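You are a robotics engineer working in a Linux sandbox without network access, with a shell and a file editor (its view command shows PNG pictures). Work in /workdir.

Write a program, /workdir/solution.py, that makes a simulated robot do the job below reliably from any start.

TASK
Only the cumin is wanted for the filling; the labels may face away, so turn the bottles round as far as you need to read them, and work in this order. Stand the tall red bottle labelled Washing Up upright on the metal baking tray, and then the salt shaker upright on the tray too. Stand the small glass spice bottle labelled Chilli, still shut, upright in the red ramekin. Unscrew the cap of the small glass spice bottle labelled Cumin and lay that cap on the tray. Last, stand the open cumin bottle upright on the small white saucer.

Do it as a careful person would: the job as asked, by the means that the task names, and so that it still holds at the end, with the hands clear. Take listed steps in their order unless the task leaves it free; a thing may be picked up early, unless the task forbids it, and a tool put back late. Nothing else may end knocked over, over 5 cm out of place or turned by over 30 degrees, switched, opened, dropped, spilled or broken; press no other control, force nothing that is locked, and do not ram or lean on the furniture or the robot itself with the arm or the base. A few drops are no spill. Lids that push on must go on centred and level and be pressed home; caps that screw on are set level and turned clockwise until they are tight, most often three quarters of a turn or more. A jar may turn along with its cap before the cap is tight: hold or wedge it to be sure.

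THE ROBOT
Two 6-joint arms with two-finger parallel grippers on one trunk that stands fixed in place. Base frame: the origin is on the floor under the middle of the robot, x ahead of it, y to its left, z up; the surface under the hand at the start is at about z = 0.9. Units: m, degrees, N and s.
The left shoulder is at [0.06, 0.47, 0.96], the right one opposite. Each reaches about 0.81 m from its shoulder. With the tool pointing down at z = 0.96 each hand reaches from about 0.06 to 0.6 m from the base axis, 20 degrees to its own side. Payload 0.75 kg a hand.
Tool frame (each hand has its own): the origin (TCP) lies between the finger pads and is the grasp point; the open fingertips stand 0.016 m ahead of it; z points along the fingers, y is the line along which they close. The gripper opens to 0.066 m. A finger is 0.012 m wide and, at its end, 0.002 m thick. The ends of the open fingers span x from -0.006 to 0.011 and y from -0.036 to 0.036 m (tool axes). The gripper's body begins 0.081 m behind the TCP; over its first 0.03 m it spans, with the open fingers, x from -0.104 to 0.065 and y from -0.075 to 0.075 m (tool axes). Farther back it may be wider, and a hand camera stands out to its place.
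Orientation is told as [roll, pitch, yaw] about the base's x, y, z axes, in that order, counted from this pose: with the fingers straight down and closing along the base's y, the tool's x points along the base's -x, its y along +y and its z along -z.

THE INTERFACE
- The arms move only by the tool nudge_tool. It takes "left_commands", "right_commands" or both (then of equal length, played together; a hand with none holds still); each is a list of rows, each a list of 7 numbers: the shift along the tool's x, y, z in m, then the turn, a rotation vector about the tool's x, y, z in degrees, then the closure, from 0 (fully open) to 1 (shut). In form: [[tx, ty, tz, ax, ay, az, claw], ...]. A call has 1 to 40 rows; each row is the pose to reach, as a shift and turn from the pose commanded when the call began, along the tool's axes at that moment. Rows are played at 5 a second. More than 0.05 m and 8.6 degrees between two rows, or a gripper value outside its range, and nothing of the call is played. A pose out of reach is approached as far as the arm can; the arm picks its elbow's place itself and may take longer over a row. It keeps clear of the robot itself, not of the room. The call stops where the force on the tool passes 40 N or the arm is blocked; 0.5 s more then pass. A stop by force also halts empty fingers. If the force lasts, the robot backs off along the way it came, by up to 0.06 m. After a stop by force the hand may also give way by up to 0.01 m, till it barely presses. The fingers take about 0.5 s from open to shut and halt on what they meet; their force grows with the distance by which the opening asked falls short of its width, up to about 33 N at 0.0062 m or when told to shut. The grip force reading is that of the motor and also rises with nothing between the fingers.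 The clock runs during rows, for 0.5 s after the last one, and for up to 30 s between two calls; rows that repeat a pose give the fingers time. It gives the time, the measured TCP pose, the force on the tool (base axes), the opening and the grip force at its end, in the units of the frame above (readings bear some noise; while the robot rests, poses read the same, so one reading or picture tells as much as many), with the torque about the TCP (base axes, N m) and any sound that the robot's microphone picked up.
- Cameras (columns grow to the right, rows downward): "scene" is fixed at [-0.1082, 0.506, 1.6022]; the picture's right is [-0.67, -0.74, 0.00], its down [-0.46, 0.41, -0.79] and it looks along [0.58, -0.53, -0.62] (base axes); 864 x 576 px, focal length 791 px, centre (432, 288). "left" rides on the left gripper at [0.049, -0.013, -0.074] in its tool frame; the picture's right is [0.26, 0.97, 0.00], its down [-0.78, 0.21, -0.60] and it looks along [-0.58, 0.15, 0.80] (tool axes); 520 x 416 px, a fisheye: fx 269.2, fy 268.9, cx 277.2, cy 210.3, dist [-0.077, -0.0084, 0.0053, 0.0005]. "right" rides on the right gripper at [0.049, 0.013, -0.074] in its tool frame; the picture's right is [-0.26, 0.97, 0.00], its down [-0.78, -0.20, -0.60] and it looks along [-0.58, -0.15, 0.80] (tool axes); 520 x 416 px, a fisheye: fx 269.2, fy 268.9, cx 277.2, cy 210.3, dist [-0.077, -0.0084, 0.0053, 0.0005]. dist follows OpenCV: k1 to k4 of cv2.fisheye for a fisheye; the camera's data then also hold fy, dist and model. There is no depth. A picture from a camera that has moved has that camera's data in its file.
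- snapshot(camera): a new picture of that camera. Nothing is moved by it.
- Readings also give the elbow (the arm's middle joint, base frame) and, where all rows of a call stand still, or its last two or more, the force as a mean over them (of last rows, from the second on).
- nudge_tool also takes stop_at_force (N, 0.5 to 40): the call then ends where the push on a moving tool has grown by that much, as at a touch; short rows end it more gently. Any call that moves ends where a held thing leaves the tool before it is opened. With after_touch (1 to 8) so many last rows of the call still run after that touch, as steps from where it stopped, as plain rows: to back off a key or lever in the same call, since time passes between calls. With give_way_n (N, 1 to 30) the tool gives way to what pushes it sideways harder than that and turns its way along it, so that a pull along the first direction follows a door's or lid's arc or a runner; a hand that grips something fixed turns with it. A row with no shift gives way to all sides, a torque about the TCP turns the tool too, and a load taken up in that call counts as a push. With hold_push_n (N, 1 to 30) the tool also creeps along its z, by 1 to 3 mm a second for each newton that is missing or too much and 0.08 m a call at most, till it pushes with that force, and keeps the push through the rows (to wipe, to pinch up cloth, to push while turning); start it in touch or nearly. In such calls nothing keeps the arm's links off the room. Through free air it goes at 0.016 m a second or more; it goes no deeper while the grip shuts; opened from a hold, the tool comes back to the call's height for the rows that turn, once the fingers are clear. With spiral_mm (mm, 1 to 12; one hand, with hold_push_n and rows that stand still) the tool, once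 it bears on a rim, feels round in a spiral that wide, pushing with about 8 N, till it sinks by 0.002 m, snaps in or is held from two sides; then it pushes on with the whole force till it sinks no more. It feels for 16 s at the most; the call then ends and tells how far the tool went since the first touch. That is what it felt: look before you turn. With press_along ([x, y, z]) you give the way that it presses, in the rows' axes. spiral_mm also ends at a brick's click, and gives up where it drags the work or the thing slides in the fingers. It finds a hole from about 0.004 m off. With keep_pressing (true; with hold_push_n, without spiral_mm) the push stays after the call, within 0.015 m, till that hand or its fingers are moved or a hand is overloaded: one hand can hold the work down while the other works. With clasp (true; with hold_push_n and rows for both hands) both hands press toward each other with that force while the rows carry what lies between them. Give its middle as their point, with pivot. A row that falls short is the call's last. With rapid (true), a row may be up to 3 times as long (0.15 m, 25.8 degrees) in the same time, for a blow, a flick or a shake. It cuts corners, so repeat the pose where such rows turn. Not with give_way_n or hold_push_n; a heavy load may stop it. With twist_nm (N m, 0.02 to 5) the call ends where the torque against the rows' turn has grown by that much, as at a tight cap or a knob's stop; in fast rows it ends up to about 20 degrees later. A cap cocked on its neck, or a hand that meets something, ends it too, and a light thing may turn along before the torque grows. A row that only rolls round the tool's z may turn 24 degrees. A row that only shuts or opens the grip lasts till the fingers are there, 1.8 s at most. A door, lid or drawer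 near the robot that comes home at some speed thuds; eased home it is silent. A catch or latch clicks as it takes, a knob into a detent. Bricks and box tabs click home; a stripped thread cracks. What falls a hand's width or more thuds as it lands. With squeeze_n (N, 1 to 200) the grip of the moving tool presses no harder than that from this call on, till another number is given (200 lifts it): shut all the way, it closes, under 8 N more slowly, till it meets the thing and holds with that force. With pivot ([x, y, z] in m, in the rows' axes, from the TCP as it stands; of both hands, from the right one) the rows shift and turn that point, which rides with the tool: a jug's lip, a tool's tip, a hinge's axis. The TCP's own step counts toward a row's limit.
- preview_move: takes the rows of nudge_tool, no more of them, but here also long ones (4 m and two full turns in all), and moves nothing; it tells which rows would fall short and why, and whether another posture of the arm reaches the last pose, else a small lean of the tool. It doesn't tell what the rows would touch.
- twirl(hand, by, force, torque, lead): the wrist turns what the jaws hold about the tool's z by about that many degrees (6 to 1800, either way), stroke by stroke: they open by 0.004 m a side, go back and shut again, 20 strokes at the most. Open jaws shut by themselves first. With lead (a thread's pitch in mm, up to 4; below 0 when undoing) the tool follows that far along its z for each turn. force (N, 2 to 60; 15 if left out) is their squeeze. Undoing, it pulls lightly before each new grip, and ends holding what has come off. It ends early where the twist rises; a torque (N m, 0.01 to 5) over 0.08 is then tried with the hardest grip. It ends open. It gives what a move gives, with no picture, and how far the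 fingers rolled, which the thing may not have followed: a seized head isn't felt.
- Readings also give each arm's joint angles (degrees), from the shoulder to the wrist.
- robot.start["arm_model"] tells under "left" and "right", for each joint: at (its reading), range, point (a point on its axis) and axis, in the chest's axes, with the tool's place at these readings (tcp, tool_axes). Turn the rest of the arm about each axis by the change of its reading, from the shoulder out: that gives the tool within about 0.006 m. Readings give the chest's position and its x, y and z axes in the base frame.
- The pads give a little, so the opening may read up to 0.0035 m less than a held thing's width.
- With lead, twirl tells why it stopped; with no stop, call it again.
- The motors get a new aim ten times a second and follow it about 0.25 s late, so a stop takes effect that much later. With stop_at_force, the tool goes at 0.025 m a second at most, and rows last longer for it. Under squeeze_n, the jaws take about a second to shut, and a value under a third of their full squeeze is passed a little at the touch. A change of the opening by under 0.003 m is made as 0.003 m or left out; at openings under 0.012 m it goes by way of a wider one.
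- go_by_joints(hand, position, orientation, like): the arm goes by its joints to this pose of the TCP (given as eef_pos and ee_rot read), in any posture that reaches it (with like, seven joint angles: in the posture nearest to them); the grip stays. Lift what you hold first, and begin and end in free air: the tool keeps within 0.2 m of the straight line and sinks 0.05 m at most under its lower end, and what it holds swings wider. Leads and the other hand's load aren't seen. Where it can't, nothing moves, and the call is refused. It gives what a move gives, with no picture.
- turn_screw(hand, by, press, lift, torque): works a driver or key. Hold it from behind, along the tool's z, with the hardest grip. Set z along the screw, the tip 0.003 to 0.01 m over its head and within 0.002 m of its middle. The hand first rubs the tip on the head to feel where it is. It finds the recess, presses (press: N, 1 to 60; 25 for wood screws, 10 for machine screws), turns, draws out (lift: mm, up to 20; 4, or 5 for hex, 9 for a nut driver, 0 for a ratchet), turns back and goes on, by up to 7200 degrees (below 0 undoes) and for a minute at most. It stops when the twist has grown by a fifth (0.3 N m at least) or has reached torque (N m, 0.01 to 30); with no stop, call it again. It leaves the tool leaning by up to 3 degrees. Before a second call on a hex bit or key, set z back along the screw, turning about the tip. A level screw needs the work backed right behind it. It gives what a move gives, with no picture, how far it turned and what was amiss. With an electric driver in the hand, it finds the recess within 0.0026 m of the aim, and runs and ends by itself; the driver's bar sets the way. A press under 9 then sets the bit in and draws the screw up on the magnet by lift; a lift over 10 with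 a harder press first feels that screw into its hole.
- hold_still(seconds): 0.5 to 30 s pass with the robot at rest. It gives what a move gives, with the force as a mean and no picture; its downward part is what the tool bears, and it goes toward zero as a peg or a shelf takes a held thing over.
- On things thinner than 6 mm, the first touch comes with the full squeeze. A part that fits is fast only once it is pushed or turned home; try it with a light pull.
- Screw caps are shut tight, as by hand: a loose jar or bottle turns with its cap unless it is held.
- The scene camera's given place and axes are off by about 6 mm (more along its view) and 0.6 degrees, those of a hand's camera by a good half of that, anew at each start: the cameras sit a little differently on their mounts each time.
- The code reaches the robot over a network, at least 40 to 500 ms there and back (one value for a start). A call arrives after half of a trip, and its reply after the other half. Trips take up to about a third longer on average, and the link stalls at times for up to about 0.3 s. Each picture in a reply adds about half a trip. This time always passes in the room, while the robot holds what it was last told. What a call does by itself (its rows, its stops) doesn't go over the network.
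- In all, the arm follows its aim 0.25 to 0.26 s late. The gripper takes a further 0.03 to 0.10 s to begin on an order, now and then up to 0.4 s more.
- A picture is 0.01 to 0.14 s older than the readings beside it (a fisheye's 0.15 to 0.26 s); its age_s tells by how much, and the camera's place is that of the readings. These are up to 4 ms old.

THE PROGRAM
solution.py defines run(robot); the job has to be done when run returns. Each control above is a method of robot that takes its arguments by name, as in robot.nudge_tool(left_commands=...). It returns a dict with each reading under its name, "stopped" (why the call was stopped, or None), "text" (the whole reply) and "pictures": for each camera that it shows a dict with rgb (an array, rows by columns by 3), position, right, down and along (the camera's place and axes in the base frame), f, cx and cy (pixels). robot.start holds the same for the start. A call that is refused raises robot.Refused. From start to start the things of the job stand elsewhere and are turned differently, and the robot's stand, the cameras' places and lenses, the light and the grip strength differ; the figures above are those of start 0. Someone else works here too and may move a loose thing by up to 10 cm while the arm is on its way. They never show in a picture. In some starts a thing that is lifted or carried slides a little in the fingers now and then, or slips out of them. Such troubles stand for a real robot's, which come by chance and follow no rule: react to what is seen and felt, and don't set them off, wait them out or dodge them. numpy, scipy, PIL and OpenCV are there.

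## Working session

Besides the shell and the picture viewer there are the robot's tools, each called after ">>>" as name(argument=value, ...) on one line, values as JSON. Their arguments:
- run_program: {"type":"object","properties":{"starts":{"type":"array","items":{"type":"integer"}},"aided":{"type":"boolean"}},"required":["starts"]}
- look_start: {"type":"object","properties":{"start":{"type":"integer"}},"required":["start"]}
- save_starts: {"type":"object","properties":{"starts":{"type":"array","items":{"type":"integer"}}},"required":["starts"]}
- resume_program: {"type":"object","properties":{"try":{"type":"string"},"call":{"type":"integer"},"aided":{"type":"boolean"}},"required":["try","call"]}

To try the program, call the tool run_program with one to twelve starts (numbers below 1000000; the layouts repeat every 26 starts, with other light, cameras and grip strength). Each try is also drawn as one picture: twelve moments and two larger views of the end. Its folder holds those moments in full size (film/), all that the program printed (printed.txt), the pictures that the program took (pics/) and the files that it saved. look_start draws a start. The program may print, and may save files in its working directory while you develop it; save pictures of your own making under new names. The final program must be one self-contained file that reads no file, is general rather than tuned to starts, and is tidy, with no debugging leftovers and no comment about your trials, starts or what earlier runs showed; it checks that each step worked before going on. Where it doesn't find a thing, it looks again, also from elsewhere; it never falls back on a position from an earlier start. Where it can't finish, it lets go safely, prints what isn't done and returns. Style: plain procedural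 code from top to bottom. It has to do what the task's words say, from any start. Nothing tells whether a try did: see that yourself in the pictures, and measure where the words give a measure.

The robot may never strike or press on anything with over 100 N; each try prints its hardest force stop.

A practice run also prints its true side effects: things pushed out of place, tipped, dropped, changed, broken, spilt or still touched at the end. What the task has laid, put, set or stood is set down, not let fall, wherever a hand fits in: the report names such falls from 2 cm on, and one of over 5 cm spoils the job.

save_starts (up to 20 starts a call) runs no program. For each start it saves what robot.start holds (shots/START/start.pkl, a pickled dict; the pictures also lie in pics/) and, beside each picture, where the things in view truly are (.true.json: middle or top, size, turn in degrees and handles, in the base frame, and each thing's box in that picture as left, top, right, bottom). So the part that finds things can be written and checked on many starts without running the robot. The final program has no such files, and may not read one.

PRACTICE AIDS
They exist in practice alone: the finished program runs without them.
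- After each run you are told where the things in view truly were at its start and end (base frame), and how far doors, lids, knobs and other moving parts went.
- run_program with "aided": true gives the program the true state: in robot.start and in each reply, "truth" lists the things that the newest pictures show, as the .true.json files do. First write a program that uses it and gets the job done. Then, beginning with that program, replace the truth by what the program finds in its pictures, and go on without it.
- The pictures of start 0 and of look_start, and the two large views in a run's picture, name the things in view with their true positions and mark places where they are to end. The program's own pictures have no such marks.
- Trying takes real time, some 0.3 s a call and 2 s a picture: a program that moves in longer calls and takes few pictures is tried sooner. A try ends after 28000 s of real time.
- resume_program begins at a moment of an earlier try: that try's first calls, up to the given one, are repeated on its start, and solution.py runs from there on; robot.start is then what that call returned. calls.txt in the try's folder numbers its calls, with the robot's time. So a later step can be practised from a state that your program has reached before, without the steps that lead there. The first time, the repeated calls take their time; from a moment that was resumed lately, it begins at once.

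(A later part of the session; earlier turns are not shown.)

View /workdir/tmp/a.png

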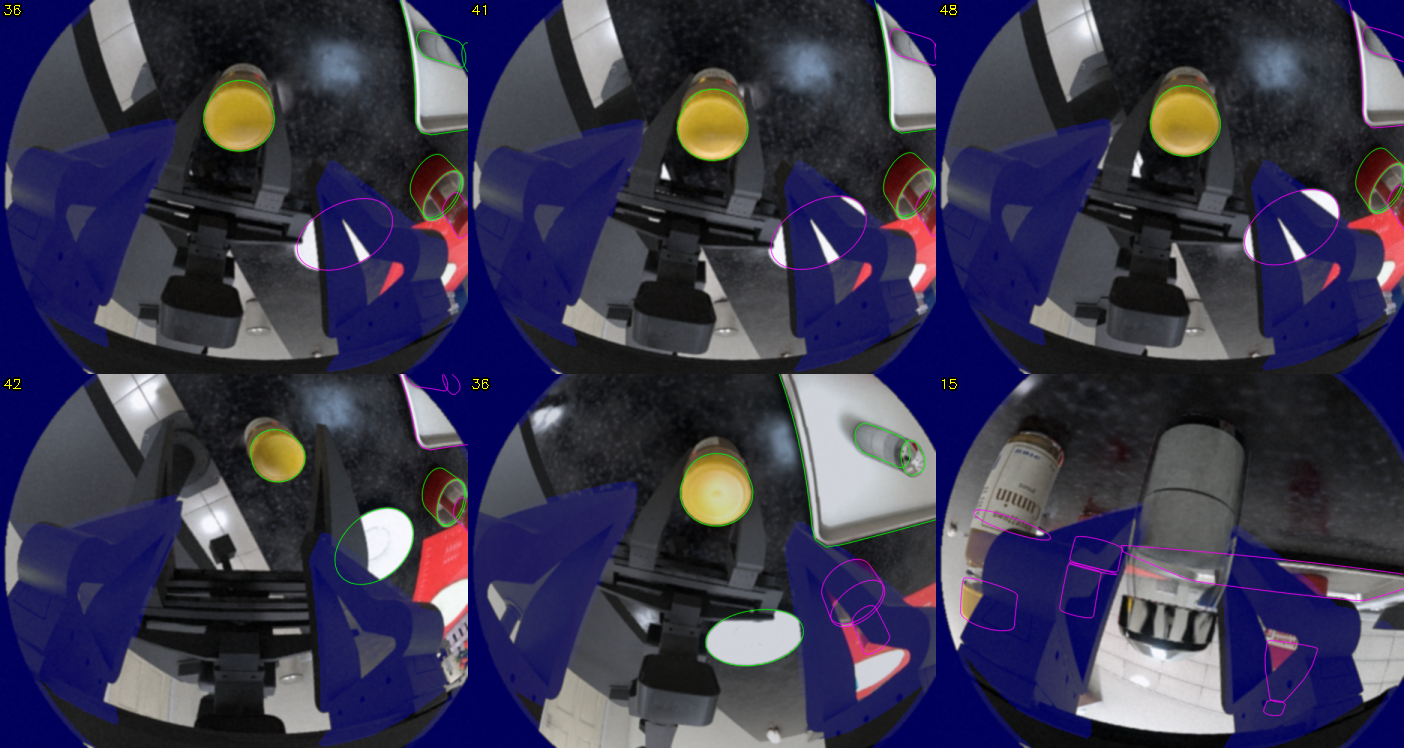

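```bash
cd /workdir && wc -l src/*.py && cat build.sh && cat src/f_job.py
```

```text
   78 src/a_kin.py
  203 src/b_world.py
  294 src/c_see.py
  159 src/d_move.py
  207 src/e_plan.py
  267 src/f_job.py
   77 src/x_motion0.py
   22 src/z_debug.py
 1307 total
#!/bin/bash
cd /workdir; cat src/a_kin.py src/b_world.py src/c_see.py src/d_move.py src/e_plan.py src/f_job.py $1 src/z_debug.py > solution.py; python -m py_compile solution.py


# ---------------------------------------------------------------- the job

STEPS = [('bottle', 'tray', 'stand the washing-up bottle on the tray'),
         ('salt', 'tray', 'stand the salt shaker on the tray'),
         ('chilli', 'ramekin', 'stand the chilli bottle in the ramekin'),
         ('cap', 'tray', 'unscrew the cap of the cumin bottle and lay it on the tray'),
         ('jar', 'saucer', 'stand the open cumin bottle on the saucer')]
WATCH = dict(left=np.array([0.33, 0.26, 1.27, 68, 0, 0]), right=np.array([0.3, -0.22, 1.24, 70, 0, 0]))
VIEWPOINTS = [('left', WATCH['left']), ('right', WATCH['right']),
              ('left', np.array([0.3, 0.39, 1.28, 72, 0, 0])), ('left', np.array([0.27, 0.14, 1.24, 68, 0, 0])),
              ('right', np.array([0.29, -0.06, 1.2, 64, 0, 0])), ('right', np.array([0.42, -0.12, 1.19, 62, 0, 0])),
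              ('left', np.array([0.45, 0.22, 1.27, 55, 0, 0])), ('left', np.array([0.24, 0.46, 1.28, 68, 0, 0])),
              ('left', np.array([0.42, 0.42, 1.27, 60, 0, 0]))]


def is_at(hand, stance):
    return np.linalg.norm(tcp(hand) - stance[:3]) < 0.03


def stand_by(robot, hand):
    if not is_at(hand, WATCH[hand]):
        travel(robot, hand, WATCH[hand])
    if not arms[hand]['in_step']:
        get_in_step(robot, hand)


def get_ready(robot):
    for hand in HANDS:
        q = read_joints(hand)
        tucked = joints_for(hand, np.r_[SHOULDER[hand][:2] + 0.28 * np.array([np.cos(q[0]), np.sin(q[0])]), 1.28, 65, 0, 0])
        follow(robot, hand, sweep([q, tucked]))
        get_in_step(robot, hand)
    for hand in ('right', 'left'):
        for y, roll in ((0.45, 0), (0.3, 0), (0.4, 40)):
            travel(robot, hand, np.array([0.45, y if hand == 'left' else y - 0.7, 1.34, 5, 0, roll]))
            if calibrate_camera(robot, hand):
                break
            DBG4('calibration failed', hand)
        stand_by(robot, hand)


def survey(robot, names, least=2):
    """Look from one viewpoint after another until each of these things has been seen anew from two sides."""
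    names = [name for name in names if name in things and things[name]['exists']]
    for name in names:
        things[name]['seen_from'] = []
    for count, (hand, stance) in enumerate(VIEWPOINTS, 1):
        stand_by(robot, other(hand))
        if not is_at(hand, stance):
            travel(robot, hand, stance)
        look(robot, hand, KINDS)
        if count >= least and all(is_sure(name) for name in names):
            break
    stand_by(robot, hand)
    DBG4('SURVEY', count, 'missing', [name for name in names if not is_sure(name)])


def peek(robot, hand, name, stance):
    """From just short of a thing, check that it still stands where the stance expects it."""
    hover = raised(stance, hover_height(hand, stance, name))
    for back, pitch in ((0.035, 50), (0.06, 42), (0.09, 35)):
        spot = np.r_[hover[:3] - back * unit(stance_axes(hand, stance)[:, 2] * [1, 1, 0]), max(pitch, stance[3]), stance[4:]]
        while joints_for(hand, spot) is not None and hand_clearance(hand, joints_for(hand, spot)) < 0.012:
            spot = raised(spot, 0.02)
        if travel(robot, hand, spot):
            return look(robot, hand)[name] and np.linalg.norm(pose_of(name)[:2] - stance[:2]) < 0.012
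    return False


def has_grip(hand):
    return now[hand + '_width'] > 0.01


def grip(robot, hand, name, stance):
    """Lower the open fingers round a thing and shut them. False, with the hand clear of it, if that fails."""
    if not peek(robot, hand, name, stance):
        DBG4('NOT SEEN', name)
        return False
    stance = np.r_[pose_of(name)[:2], stance[2:]]
    hover = raised(stance, hover_height(hand, stance, name))
    if not (travel(robot, hand, hover) and settle(robot, hand, hover)):
        return False
    if move_straight(robot, hand, [hover, stance]) and settle(robot, hand, stance):
        set_claw(robot, hand, 1)
        DBG4('closed', hand, name, now[hand + '_width'], now[hand + '_gripper_force'])
        if has_grip(hand):
            return True
    let_go(robot, hand, name)
    return False


def take_hold(robot, hand, name):
    """Note how a thing that was just gripped sits in the hand."""
    p, R = true_pose(hand, read_joints(hand))
    top, radius = foot_of(name) + KINDS[name]['body'][:, 2].max() * UP, now[hand + '_width'] / 2
    face = [[top - radius * np.cross(R[:, 1], UP) + across * R[:, 1] - down * UP for across in np.arange(-0.008, 0.0081, 0.001)]
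            for down in np.arange(0, 0.11, 0.001)]
    arms[hand]['holds'] = dict(name=name, body=(placed(name, KINDS[name]['body'], pose_of(name)) - p) @ R,
                               face=(face - p) @ R, width=2 * radius, height=p[2] - things[name]['floor'])
    arms[hand]['holds']['picture'] = held_face(robot, hand)


def let_go(robot, hand, name):
    """Open the fingers and rise clear of the thing."""
    if arms[hand]['holds']:
        arms[hand]['holds'] = None
        assume(name, np.r_[tcp(hand)[:2], pose_of(name)[2]], 0.01)
    set_claw(robot, hand, 0)
    for share in (1, 0.8, 0.6):
        stance = stance_of(hand)
        if move_straight(robot, hand, [stance, raised(stance, max(0.02, share * hover_height(hand, stance, name)))]):
            break


def set_down(robot, hand, stance):
    """Lower the held thing, at the end in small steps until the hand stops following, and let go of it."""
    if has_grip(hand):
        near = raised(stance, 0.016 + slide_of(robot, hand))
        if tcp(hand)[2] > near[2]:
            move_straight(robot, hand, [stance_of(hand), near])
    stuck = stops = 0
    while stuck < 2 and stops < 4 and tcp(hand)[2] > stance[2] - 0.02 and has_grip(hand):
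        z = tcp(hand)[2]
        if step_to(robot, hand, raised(stance, z - stance[2] - 0.004)):
            stuck = stuck + 1 if tcp(hand)[2] > z - 0.0015 else 0
        else:
            stops += 1
        DBG4('  down', np.round((tcp(hand) - stance[:3]) * 1e3, 1), now[hand + '_ft_force'], now[hand + '_width'])
    let_go(robot, hand, arms[hand]['holds']['name'])


def carry(robot, hand, pitch, goal):
    """Take the lifted thing to its goal and set it down; follow the goal if it is moved, go aside if it is gone."""
    for _ in range(5):
        way, end = best_way(hand, pitch, goal) if has_grip(hand) else (None, None)
        if way is None:
            DBG4('NO WAY')
            break
        DBG4('way', np.round([way[0], way[1], way[10], way[-1]], 3).tolist())
        if move_straight(robot, hand, way, 0.016) and settle(robot, hand, way[-1]) and has_grip(hand):
            DBG4('carried', now[hand + '_width'])
            if goal == 'counter':
                return set_down(robot, hand, end)
            before = pose_of(goal).copy()
            look(robot, hand)
            if is_at(other(hand), WATCH[other(hand)]) and look(robot, other(hand), [goal])[goal] is False:
                DBG4('GOAL GONE')
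                goal = 'counter'
            elif np.linalg.norm((pose_of(goal) - before)[:2]) < 0.006:
                return set_down(robot, hand, end)
    stance = stance_of(hand)
    stance[2] = floor_at(stance[:2]) + arms[hand]['holds']['height']
    set_down(robot, hand, stance)


def shift(robot, name, goal):
    """One attempt at moving a thing to a goal. False if no hand can do that from where it stands."""
    cost, hand, stance = best_grasp(name, goal)
    DBG4('PLAN', name, goal, round(cost, 2), hand, stance if stance is None else np.round(stance, 3).tolist())
    if hand is None:
        return False
    if grip(robot, hand, name, stance):
        take_hold(robot, hand, name)
        stance[:3] = tcp(hand)
        lifted = move_straight(robot, hand, [stance, raised(stance, LIFT)])
        DBG4('lifted', now[hand + '_width'])
        if lifted and now[hand + '_width'] > arms[hand]['holds']['width'] - 0.003 and slide_of(robot, hand) < 0.009:
            carry(robot, hand, stance[3], goal)
        else:
            DBG4('SLID')
            set_down(robot, hand, stance)
    stand_by(robot, hand)
    return True


def unscrew(robot, top):
    """Turn the cap anticlockwise, stroke by stroke, until a light pull lifts it off the bottle in the right hand."""
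    first, last = rolled(top, STROKE), rolled(top, -STROKE)
    for stroke in range(12):
        if not (move_straight(robot, 'left', [last if stroke else top, first], 0.03) and settle(robot, 'left', first)):
            return False
        set_claw(robot, 'left', 1)
        if not (has_grip('left') and has_grip('right') and move_straight(robot, 'left', [first, last], 0.025)):
            return False
        if stroke >= 2:
            apart = tcp('left')[2] - tcp('right')[2]
            step_to(robot, 'left', np.r_[last[:2], tcp('left')[2] + 0.01, last[3:]])
            DBG4('pull', stroke, round((tcp('left')[2] - tcp('right')[2] - apart) * 1e3, 1), now['left_width'], now['right_width'])
            if tcp('left')[2] - tcp('right')[2] > apart + 0.005:
                return move_straight(robot, 'left', [raised(last, 0.01), raised(last, 0.035)]) and has_grip('right')
            step_to(robot, 'left', last)
        set_claw(robot, 'left', 0.24)
    return False


def lay_cap_down(robot):
    """With the cap just off and in the left hand: take it aside and lay it on the tray."""
    things['cumin'].update(exists=False, known=False)
    assume('jar', pose_of('cumin'), 0.004)
    assume('cap', np.r_[tcp('left')[:2], 0], 0.004)
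    things['cap']['floor'] = tcp('left')[2] - GRIPS['cap'][0][1]
    take_hold(robot, 'left', 'cap')
    stance = stance_of('left')
    away = np.r_[stance[:2] + 0.1 * unit(stance[:2] - SHOULDER['right'][:2]), stance[2], 90, 0, 0]
    move_straight(robot, 'left', [stance, away], 0.018)
    carry(robot, 'left', 90, 'tray')


def open_cumin(robot):
    """One attempt at holding the cumin bottle, taking its cap off and laying that on the tray."""
    if not grip(robot, 'right', 'cumin', opening_stances(pose_of('cumin')[:2])[0]):
        return
    DBG4('holding', now['right_width'])
    assume('cumin', pose_of('cumin').copy(), 0.004)
    top = opening_stances(pose_of('cumin')[:2])[1]
    hover = raised(top, 0.05)
    outside = hover + np.r_[0.1 * unit(SHOULDER['left'][:2] - top[:2]), 0.04, 0, 0, 0]
    if travel(robot, 'left', outside) and move_straight(robot, 'left', [outside, hover], 0.02):
        if look(robot, 'left')['cumin']:
            top[:2] = hover[:2] = pose_of('cumin')[:2]
            set_claw(robot, 'left', 0.15)
            if settle(robot, 'left', hover) and move_straight(robot, 'left', [hover, top]) and unscrew(robot, top):
                lay_cap_down(robot)
        if things['cumin']['exists']:
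            set_claw(robot, 'left', 0)
            move_straight(robot, 'left', [stance_of('left'), hover, outside])
    stand_by(robot, 'left')
    let_go(robot, 'right', 'cumin' if things['cumin']['exists'] else 'jar')


def is_done(name, goal):
    margin = dict(tray=0.008 + KINDS[name]['solid'][0][0], ramekin=0.02, saucer=0.055)[goal]
    return things[name]['exists'] and is_sure(name) and inside(goal, pose_of(name)[:2]) > margin


def steps_left():
    return [step for step in STEPS if not is_done(*step[:2])]


def attempt(robot, name, goal):
    """One attempt at a step, or at what has to come first for it. False if its things are not found or not reached."""
    if not things[name]['exists']:
        name = 'cumin'
    if not (things[name]['seen_from'] and things[goal]['seen_from']):
        survey(robot, [name, goal])
        return bool(things[name]['seen_from'] and things[goal]['seen_from'])
    if name == 'cumin' and opens_at(pose_of(name)[:2]):
        open_cumin(robot)
    elif not (name != 'cumin' and shift(robot, name, goal) or shift(robot, name, 'counter')):
        return False
    survey(robot, ['cumin', 'cap', 'jar', goal] if name == 'cumin' else [name, goal])
    return True


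def run(robot):
    begin(robot.start)
    get_ready(robot)
    survey(robot, KINDS, 5)
    for _ in range(24):
        if not steps_left():
            survey(robot, KINDS)
        if not steps_left() or not attempt(robot, *steps_left()[0][:2]):
            break
    for _, _, words in steps_left():
        print('Not done:', words)
```

```bash
cd /workdir && cat src/d_move.py
```

```text
# ---------------------------------------------------------------- moving
# A stance is [x, y, z, pitch, swing, roll]: the true place of the TCP, how far the fingers dip below level, how far
# they point aside from straight away from the shoulder, and their roll.

def arm_frame(hand):
    error = belief['x'][ARM_SLOTS[hand]]
    return error[:6], SHOULDER[hand] + error[6:9], rx(error[9]) @ ry(error[10])


def stance_axes(hand, stance):
    _, shoulder, tilt = arm_frame(hand)
    out = (stance[:3] - shoulder) @ tilt
    return tilt @ rz(np.arctan2(out[1], out[0]) + stance[4] * DEG) @ ry(stance[3] * DEG) @ rx(stance[5] * DEG) @ FLANGE


def joints_for(hand, stance, near=None):
    """The joint readings at a stance, or None if it is out of reach. A nearly straight wrist is not whipped round."""
    offsets, shoulder, tilt = arm_frame(hand)
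    p, R = SHOULDER[hand] + (stance[:3] - shoulder) @ tilt, tilt.T @ stance_axes(hand, stance)
    q = ideal_joints(hand, p, R, 0 if near is None else near[3])
    if q is None:
        return None
    q -= offsets
    if near is not None and abs(q[4]) < 10 * DEG:
        excess = q[3] - np.clip(q[3], near[3] - 8 * DEG, near[3] + 8 * DEG)
        q += [0, 0, 0, -excess, 0, excess]
    return q if (q > JOINT_RANGE[0]).all() and (q < JOINT_RANGE[1]).all() else None


def stance_of(hand):
    """The stance that the hand is in."""
    p, R = true_pose(hand, read_joints(hand))
    level = stance_axes(hand, np.r_[p, 0, 0, 0]) @ FLANGE.T
    M = level.T @ R @ FLANGE.T
    pitch = np.arctan2(-M[2, 0], M[0, 0] if M[2, 0] < -0.996 else np.hypot(M[0, 0], M[1, 0]))
    swing = 0 if M[2, 0] < -0.996 else np.arctan2(M[1, 0], M[0, 0])
    M = (rz(swing) @ ry(pitch)).T @ M
    return np.r_[p, np.array([pitch, swing, np.arctan2(M[2, 1], M[1, 1])]) / DEG]


def raised(stance, by):
    return stance + [0, 0, by, 0, 0, 0]


def straight(hand, stances, near):
    """Joint path along straight lines through the stances, or None if the arm cannot follow them."""
    path = []
    for a, b in zip(stances, stances[1:]):
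        for stance in np.linspace(a, b, int(max(np.linalg.norm((b - a)[:3]) / 0.015, abs(b - a)[3:].max() / 6)) + 2):
            near = joints_for(hand, stance, near)
            if near is None or (path and abs(near - path[-1]).max() > 30 * DEG):
                return None
            path.append(near)
    return path


def trailing(hand, q, play):
    """How far the soft joints come to rest from their order, by gravity and by friction against their last way."""
    held = arms[hand]['holds']
    torque = gravity_torques(hand, q, MASSES.get(held['name'], 0.1) if held else 0)
    sag = np.array([0.03, 0.26, -0.09, 0, 0, 0]) + np.array([0, 0.184, 0.09, 1.2, 0.4, 0]) * torque
    friction = np.array([0.1, 0.43, 0.42, 0.1, 0.24, 0.2]) + np.array([0, 0.1, 0, 0, 0, 0]) * abs(torque)
    return (sag - friction * play) * DEG


def send(robot, hand, poses, claws):
    """Play rows through these ordered poses. False if the call was cut short."""
    arm = arms[hand]
    p0, R0 = arm['aim']
    rows = [[*((p - p0) @ R0), *(turn_of(R0.T @ R) / DEG), float(claw)] for (p, R), claw in zip(poses, claws)]
    try:
        reply = robot.nudge_tool(**{hand + '_commands': rows})
    except robot.Refused:
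        DBG4('REFUSED', traceback.format_exc()[-300:].replace('\n', ' '))
        arm.update(order=read_joints(hand), play=np.zeros(6), in_step=False)
        return False
    now.update(reply)
    arm.update(aim=poses[-1], claw=claws[-1])
    cut = bool(reply['stopped']) or 'short' in reply['text']
    if cut:
        DBG4('CUT', hand, reply['stopped'], [l for l in reply['text'].split('\n') if 'short' in l or 'sound' in l])
        arm.update(aim=read_pose(hand), order=read_joints(hand), play=np.zeros(6), in_step=False)
    return not cut


def follow(robot, hand, path, pace=0.03):
    """Ease along a joint path, ordering each joint ahead by what it will trail. Pace is in metres a row."""
    arm = arms[hand]
    path = np.array([read_joints(hand), *path])
    poses = [chain(hand, q)[:2] for q in path]
    along = np.cumsum([0] + [max(np.linalg.norm(a[0] - b[0]), 0.3 * np.linalg.norm(turn_of(a[1].T @ b[1])),
                                 0.18 * abs(u - v).max(), 1e-6) for a, b, u, v in zip(poses, poses[1:], path, path[1:])])
    last = path[0]
    slack = last - trailing(hand, last, arm['play']) - arm['order']
    calls = int(along[-1] / pace / 28) + 1
    for call in range(calls):
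        count = int(along[-1] / calls / pace) + (7 if along[-1] > 0.012 else 4)
        speed = np.minimum(1, np.minimum((np.arange(count) + 1) / 3, ((count - np.arange(count)) / 6) ** 1.6))
        marks = (call + np.cumsum(speed) / speed.sum()) * along[-1] / calls
        orders = []
        for q in np.stack([np.interp(marks, along, joint) for joint in path.T], 1):
            play = np.clip(arm['play'] + np.clip((q - last) / (0.1 * DEG), -0.7, 0.7), -1, 1)
            slack = arm['bias'] + (slack - arm['bias']) * np.exp(-abs(q - last) / (3 * DEG) - abs(play - arm['play']))
            arm.update(play=play, order=q - trailing(hand, q, play) - slack)
            orders.append(chain(hand, arm['order'])[:2])
            last = q
        if not send(robot, hand, orders + orders[-1:] * 2, [arm['claw']] * (count + 2)):
            return False
    unexplained = read_joints(hand) - trailing(hand, last, arm['play']) - arm['order'] - arm['bias']
    arm['bias'] = arm['bias'] + 0.3 * np.clip(unexplained, -DEG, DEG) * (abs(last - path[0]) > 0.5 * DEG)
    return True


def tcp(hand):
    return true_pose(hand, read_joints(hand))[0]


def step_to(robot, hand, stance):
    """One short move; joints that are already right are left alone."""
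    q = read_joints(hand)
    goal = joints_for(hand, stance, q)
    return goal is not None and follow(robot, hand, [np.where(abs(goal - q) < 0.09 * DEG, q, goal)], 0.012)


def settle(robot, hand, stance, level=0.002, height=0.003):
    for _ in range(8):
        off = tcp(hand) - stance[:3]
        if np.linalg.norm(off[:2]) < level and abs(off[2]) < height:
            break
        if not step_to(robot, hand, stance):
            return False
    DBG4('settled', hand, _, np.round((tcp(hand) - stance[:3]) * 1e3, 1))
    return np.linalg.norm(tcp(hand) - stance[:3]) < 0.007


def move_straight(robot, hand, stances, pace=0.012):
    path = straight(hand, stances, read_joints(hand))
    return path is not None and follow(robot, hand, path[1:], pace)


def set_claw(robot, hand, claw):
    start = 1 - now[hand + '_width'] / 0.066 if claw < arms[hand]['claw'] else arms[hand]['claw']
    claws = np.clip(np.r_[np.linspace(start, claw, 8)[1:], [claw] * 4], 0, 1)
    return send(robot, hand, [arms[hand]['aim']] * len(claws), claws)


def get_in_step(robot, hand):
    """In free air, have the robot order a known pose, since rows count from the pose last ordered."""
    q = read_joints(hand)
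    p, R = chain(hand, q)[:2]
    orientation = Rot.from_matrix(R @ DOWNWARD).as_euler('xyz', degrees=True)
    try:
        now.update(robot.go_by_joints(hand=hand, position=list(p), orientation=list(orientation), like=now[hand + '_joint angles']))
    except robot.Refused:
        DBG4('REFUSED', traceback.format_exc()[-300:].replace('\n', ' '))
        return
    arms[hand].update(aim=(p, R), order=q, play=np.zeros(6), bias=np.zeros(6), in_step=True)
```

```bash
cd /workdir && cat src/e_plan.py && cat src/a_kin.py && cat src/z_debug.py
```

```text
# ---------------------------------------------------------------- planning

WORK_SPOT = np.array([0.39, 0.12])
TRAY_SPOTS = dict(bottle=(0.03, 0.02), salt=(-0.07, -0.08), cap=(-0.08, 0.13))
# (pitch, height on the thing, how unwelcome)
BODY_GRIPS = [(30, 0.062, 0), (40, 0.062, 0.2), (22, 0.062, 0.7), (50, 0.065, 1), (65, 0.07, 2)]
CAP_GRIPS = [(35, 0.094, 6), (80, 0.085, 6)]
GRIPS = dict(bottle=[(30, 0.2, 0), (20, 0.2, 0.3), (10, 0.2, 1), (45, 0.202, 3)],
             salt=[(45, 0.055, 0), (35, 0.055, 0.3), (55, 0.06, 0.5), (25, 0.06, 1.5), (70, 0.068, 2)],
             chilli=[(pitch, 0.071, cost) for pitch, _, cost in BODY_GRIPS] + CAP_GRIPS, cumin=BODY_GRIPS + CAP_GRIPS,
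             jar=BODY_GRIPS, cap=[(90, 0.02, 0), (80, 0.021, 0.5), (70, 0.022, 1.5), (60, 0.023, 3)])
STROKE = 40
LIFT = 0.035


def clearance(points, ignore=()):
    """The least distance of the points from the things on the counter."""
    least = 1.0
    for name in on_counter():
        if name not in ignore:
            above = points[..., 2] - things[name]['floor']
            if name == 'tray':
                depth = inside(name, points[..., :2])
                gaps = [(np.maximum(-depth, depth - 0.02), above - 0.018), (-depth, above - 0.004)]
            else:
                apart = np.linalg.norm(points[..., :2] - pose_of(name)[:2], axis=-1)
                gaps = [(apart - radius, above - height) for radius, height in KINDS[name]['solid']]
            least = min([least] + [np.maximum(*gap).min() for gap in gaps])
    return least


def hand_clearance(hand, q, ignore=()):
    """The room round an arm. The fingertips may come near the surface when they are after the cap."""
    points = arm_cloud(hand, q)
    if 'cap' in ignore:
        points[:, 2] = np.maximum(points[:, 2], true_pose(hand, q)[0][2])
    return min(clearance(points, ignore), points[:, 2].min() - TOP)


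def sweep(corners):
    return np.concatenate([np.linspace(a, b, int(abs(b - a).max() / (3 * DEG)) + 2)[1:] for a, b in zip(corners, corners[1:])])


def spare_room(hand, path):
    """How much more room the empty hand has along a path than it should; it needs less near the two ends."""
    other_arm = cKDTree(arm_cloud(other(hand), read_joints(other(hand))))
    room = np.array([min(hand_clearance(hand, q), other_arm.query(arm_cloud(hand, q), distance_upper_bound=0.06)[0].min())
                     for q in path])
    places = np.array([true_pose(hand, q)[0] for q in path])
    from_ends = np.minimum(*(np.linalg.norm(places - end, axis=1) for end in places[[0, -1]]))
    return (room - np.minimum(0.035, min(room[[0, -1]].min() - 0.004, 0.008) + 0.25 * from_ends)).min()


def travel(robot, hand, stance):
    """Take the empty hand to a stance by the shortest of a few ways that keeps clear of the things."""
    start, goal = read_joints(hand), joints_for(hand, stance)
    if goal is None:
        return False
    ways = [[start, goal]]
    for reach, height, pitch in ((0.5, 1.17, 45), (0.4, 1.2, 50), (0.55, 1.25, 30), (0.35, 1.28, 45), (0.25, 1.25, 60)):
        vias = [joints_for(hand, np.r_[SHOULDER[hand][:2] + reach * np.array([np.cos(q[0]), np.sin(q[0])]), height, pitch, 0, 0])
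                for q in (start, goal)]
        if vias[0] is not None and vias[1] is not None:
            ways += [[start, vias[0], goal], [start, vias[1], goal], [start, *vias, goal]]
    best = (-np.inf, None)
    for way in sorted(ways, key=lambda way: np.linalg.norm(np.diff(way, axis=0), axis=1).sum()):
        path = np.r_[[start], sweep(way)]
        best = max(best, (spare_room(hand, path), path), key=lambda pair: pair[0])
        if best[0] >= 0:
            break
    DBG4('travel', hand, np.round(stance, 3).tolist(), round(best[0], 3))
    return follow(robot, hand, best[1][1:])


def hover_height(hand, stance, name):
    """How far above a stance the whole gripper is over the top of the thing."""
    lowest = (GRIPPER @ stance_axes(hand, stance).T)[:, 2].min() + stance[2]
    return things[name]['floor'] + max(0.05, KINDS[name]['solid'][-1][1] + 0.014) - lowest


def stance_cost(hand, stance, rise, ignore):
    """How unwelcome a stance and the way up from it are, by tight room and a stretched arm."""
    low, high = joints_for(hand, stance), joints_for(hand, raised(stance, rise))
    if low is None or high is None or abs(high - low)[3] > 60 * DEG:
        return np.inf
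    room, bend = hand_clearance(hand, low, ignore), min(low[2], high[2]) / DEG
    if room < 0.007 or bend < 41:
        return np.inf
    return (max(0, 0.022 - room) / 0.006) ** 2 + (max(0, 58 - bend) / 12) ** 2 + (stance[4] / 25) ** 2


def opening_stances(xy):
    """The right hand's stance low on the cumin bottle, and the left hand's on its cap, halfway through a stroke."""
    outward, to_right = xy - SHOULDER['left'][:2], SHOULDER['right'][:2] - xy
    roll = np.arctan2(outward[1], outward[0]) - np.arctan2(to_right[1], to_right[0])
    return np.r_[xy, TOP + 0.058, 11, 0, 0], np.r_[xy, TOP + 0.103, 90, 0, roll / DEG]


def rolled(stance, by):
    return stance + [0, 0, 0, 0, 0, by]


def opens_at(xy):
    """Whether both hands have room and reach to open the cumin bottle at this place."""
    hold, top = opening_stances(xy)
    return floor_at(xy) == TOP and 7 > stance_cost('right', hold, 0.11, ['cumin']) + max(
        stance_cost('left', rolled(top, by), 0.05, ['cumin']) for by in (-STROKE, 0, STROKE))


def landing_spots(name, goal):
    """Where the foot of a thing may go on a goal, each with how unwelcome it is, the best first."""
    radius = KINDS[name]['solid'][0][0]
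    if goal == 'counter':
        spots = np.array([[x, y] for x in np.arange(0.37, 0.54, 0.02) for y in np.arange(-0.1, 0.32, 0.02)])
        costs = (np.linalg.norm(spots - WORK_SPOT, axis=1) / 0.06) ** 2
        if name == 'cumin':
            costs += [0 if opens_at(spot) else 20 for spot in spots]
    elif goal == 'tray':
        spots = np.array([[x, y] for x in np.arange(-0.09, 0.1, 0.02) for y in np.arange(-0.16, 0.17, 0.02)])
        costs = (np.linalg.norm(spots - TRAY_SPOTS[name], axis=1) / 0.05) ** 2
        spots = pose_of(goal)[:2] + spots @ rz(pose_of(goal)[2])[:2, :2].T
        costs[inside(goal, spots) < radius + 0.02] = np.inf
    else:
        return [(0, np.r_[pose_of(goal)[:2], TOP + KINDS[goal]['floor']])]
    found = []
    for k in np.argsort(costs)[:np.isfinite(costs).sum()]:
        foot = np.r_[spots[k], floor_at(spots[k])]
        room = clearance(foot[None], (name, goal)) - radius if foot[2] == TOP or goal == 'tray' else 0
        if room > 0.015:
            found.append((costs[k] + (max(0, 0.06 - room) / 0.02) ** 2, foot))
    return sorted(found, key=lambda pair: pair[0])


def set_down_stances(hand, name, spots, pitch, height):
    """The stances that set a thing, held at this pitch and height, on one of the spots, the best first."""
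    found = []
    for cost, foot in spots:
        if found and cost > min(pair[0] for pair in found) + 1:
            break
        for dip, over, extra in GRIPS['cap'] if name == 'cap' else [(pitch, height, 0)]:
            for swing in (0, -20, 20):
                stance = np.r_[foot + over * UP, dip, swing, 0]
                total = cost + extra + stance_cost(hand, stance, 0.07, [name])
                if np.isfinite(total):
                    found.append((total, stance))
    return sorted(found, key=lambda pair: pair[0])


def best_grasp(name, goal):
    """The hand and stance that take a thing best for setting it on its goal."""
    best, spots = (np.inf, None, None), landing_spots(name, goal)
    for hand in HANDS:
        for pitch, height, cost in GRIPS[name]:
            options = []
            for swing in (0, -20, 20, -40, 40):
                stance = np.r_[foot_of(name) + height * UP, pitch, swing, 0]
                options.append((cost + stance_cost(hand, stance, hover_height(hand, stance, name), [name]), stance))
            cost, stance = min(options, key=lambda pair: pair[0])
            if cost < best[0]:
                ends = set_down_stances(hand, name, spots, pitch, height)
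                if ends and cost + ends[0][0] < best[0]:
                    best = (cost + ends[0][0], hand, stance)
    return best


def ground(xy, radius):
    """The height that a thing of this radius has to pass at these places, with a ramp up to each rim."""
    return TOP + np.max([KINDS[name]['body'][:, 2].max() * np.clip((inside(name, xy) + radius + 0.035) / 0.025, 0, 1)
                         for name in SUPPORTS if things[name]['known']] + [0 * xy[:, 0]], 0)


def spare_room_loaded(hand, path):
    """How much more room a loaded hand has along a path than it should; a degree of stretch counts as a millimetre."""
    loads = [p - LIFT * UP + arms[hand]['holds']['body'] @ R.T for p, R in (true_pose(hand, q) for q in path)]
    room = [min(hand_clearance(hand, q), clearance(load, SUPPORTS) + 0.005) for q, load in zip(path, loads)]
    bend = [q[2] / DEG / 1000 for q in path]
    return 0.002 + min(min(room) - min(0.015, room[0], room[-1]), min(bend) - min(0.05, bend[0], bend[-1]))


def carry_way(hand, end):
    """Stances that carry the held thing to above a stance: low, over rims and round other things."""
    held, start = arms[hand]['holds'], stance_of(hand)
    aside = np.r_[unit(np.cross(end[:3] - start[:3], UP)), 0, 0, 0]
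    best = (-np.inf, None)
    for extra in (0, 0.03, 0.06, 0.1, 0.14):
        for share, detour in [(0.5, 0)] + [(s, d * side) for d in (0.04, 0.08, 0.12) for s in (0.5, 0.2, 0.8) for side in (1, -1)]:
            corner = start + share * (end - start) + detour * aside
            way = np.r_[np.linspace(start, corner, 10), np.linspace(corner, end, 10)[1:]]
            way[:, 2] = ground(way[:, :2], KINDS[held['name']]['solid'][0][0]) + LIFT + extra + held['height']
            path = straight(hand, [start, *way], read_joints(hand))
            if path is not None and (detour == 0 or way[:, 0].min() > 0.32):
                best = max(best, (spare_room_loaded(hand, path[::-2]), [start, *way]), key=lambda pair: pair[0])
            if best[0] >= 0:
                return best[1]
    return best[1] if best[0] > -0.008 else None


def best_way(hand, pitch, goal):
    """The way to the best stance for setting the held thing on its goal, and that stance."""
    name, height = arms[hand]['holds']['name'], arms[hand]['holds']['height']
    for _, end in set_down_stances(hand, name, landing_spots(name, goal), pitch, height)[:6]:
        way = carry_way(hand, end)
        if way:
            return way, end
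    return None, None
import cv2
import numpy as np
from scipy.spatial import cKDTree
from scipy.spatial.transform import Rotation as Rot

HANDS = ('left', 'right')
TOP = 0.9
UP = np.array([0.0, 0.0, 1.0])
DEG = np.pi / 180
UPPER, FORE, HAND, CRANK = 0.3059, 0.300, 0.1997, np.arctan2(0.06, 0.3)
SHOULDER = dict(left=np.array([0.06, 0.47, 0.96]), right=np.array([0.06, -0.47, 0.96]))
MIRROR = dict(left=np.array([-1, 1, 1, -1, 1, -1]), right=np.ones(6))
JOINT_RANGE = np.array([[-170, -100, 8, -168, -100, -168], [170, 66, 172, 168, 121, 168]]) * DEG
FLANGE = np.array([[0, 0, 1.0], [0, 1, 0], [-1, 0, 0]])
DOWNWARD = np.diag([-1.0, 1.0, -1.0])


def rx(a):
    c, s = np.cos(a), np.sin(a)
    return np.array([[1, 0, 0], [0, c, -s], [0, s, c]])


def ry(a):
    c, s = np.cos(a), np.sin(a)
    return np.array([[c, 0, s], [0, 1, 0], [-s, 0, c]])


def rz(a):
    c, s = np.cos(a), np.sin(a)
    return np.array([[c, -s, 0], [s, c, 0], [0, 0, 1]])


def turn_by(vector):
    return cv2.Rodrigues(np.asarray(vector, float))[0]


def turn_of(R):
    return Rot.from_matrix(R).as_rotvec()


def chain(hand, q):
    """Tool place and axes, joint places and joint axes of the ideal arm."""
    base = rz(q[0])
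    elbow = SHOULDER[hand] + base @ ry(q[1] + CRANK)[:, 2] * UPPER
    fore = base @ ry(q[1] + q[2] - np.pi / 2)
    wrist = elbow + fore[:, 0] * FORE
    rolled = fore @ rx(q[3])
    R = rolled @ ry(q[4]) @ rx(q[5]) @ FLANGE
    places = np.array([SHOULDER[hand], SHOULDER[hand], elbow, wrist, wrist, wrist])
    axes = np.array([UP, base[:, 1], base[:, 1], fore[:, 0], rolled[:, 1], R[:, 2]])
    return wrist + R[:, 2] * HAND, R, places, axes


def ideal_joints(hand, p, R, near_roll):
    """Joint angles of the ideal arm for a tool pose, with the forearm's roll next to near_roll."""
    w = p - R[:, 2] * HAND - SHOULDER[hand]
    d = np.linalg.norm(w)
    if not 0.12 < d < UPPER + FORE - 0.003:
        return None
    swing = np.arctan2(w[1], w[0])
    lean = np.arctan2(np.hypot(w[0], w[1]), w[2]) - np.arccos((UPPER**2 + d * d - FORE**2) / (2 * UPPER * d))
    bend = np.pi - np.arccos((UPPER**2 + FORE**2 - d * d) / (2 * UPPER * FORE)) + CRANK
    M = (rz(swing) @ ry(lean - CRANK + bend - np.pi / 2)).T @ R @ FLANGE.T
    roll = np.arctan2(M[1, 0], -M[2, 0])
    roll += np.pi * np.round((near_roll - roll) / np.pi)
    M = rx(roll).T @ M
    return np.array([swing, lean - CRANK, bend, roll, np.arctan2(-M[2, 0], M[0, 0]), np.arctan2(-M[1, 2], M[1, 1])])


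def gravity_torques(hand, q, load):
    p, R, places, axes = chain(hand, q)
    masses = [(0.8, 0.35 * places[1] + 0.65 * places[2], 2), (0.75, (places[2] + places[3]) / 2, 3),
              (0.75, places[3] + 0.095 * R[:, 2] - 0.02 * R[:, 0], 6), (load, p, 6)]
    torque = np.zeros(6)
    for mass, at, joints in masses:
        arm = at - places
        torque[:joints] += 9.81 * mass * (arm[:, 0] * axes[:, 1] - arm[:, 1] * axes[:, 0])[:joints]
    return torque


import pickle, time, traceback
_L = {}
_LOG = open('log.txt', 'w')
_REC = []
def DBG(name, view, near, vis, score, pose): _L[name] = '%s %.2f/%.1f' % (name[:3], near, vis) + (' G%.2f(%.2f,%.2f)' % (score, *pose[:2]) if score != near else '')
def DBG2(name, view, s, n): _L[name] += ' s%.0f' % s
def DBG4(*a): print('%.0f' % now['time'], *a, file=_LOG, flush=True)
def DBG5(name, score, vis, pose): _L[name] = _L.get(name, name[:3]) + ' G%.2f/%.1f(%.2f,%.2f)' % (score, vis, *pose[:2])
def DBG3(view, seen):
    DBG4(('face#%d' if seen is None else 'look#%d') % len(_REC), view['hand'][0], ' | '.join(v + ('' if k in seen else ' X') for k, v in _L.items() if '/0.0' not in v)); _L.clear()
    import copy
    _REC.append(dict(seen=seen, hand=view['hand'], jpg=cv2.imencode('.png', view['lens']['rgb'])[1], lens={k: v for k, v in view['lens'].items() if k != 'rgb'},
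                     belief=copy.deepcopy(belief), things=copy.deepcopy(things), arms=copy.deepcopy(arms), now={k: v for k, v in now.items() if k not in ('pictures', 'arm_model')}))
_run = run
def run(robot):
    t0 = time.process_time()
    try: _run(robot)
    finally:
        DBG4('cpu', time.process_time() - t0)
        pickle.dump(_REC, open('rec.pkl', 'wb'))
```

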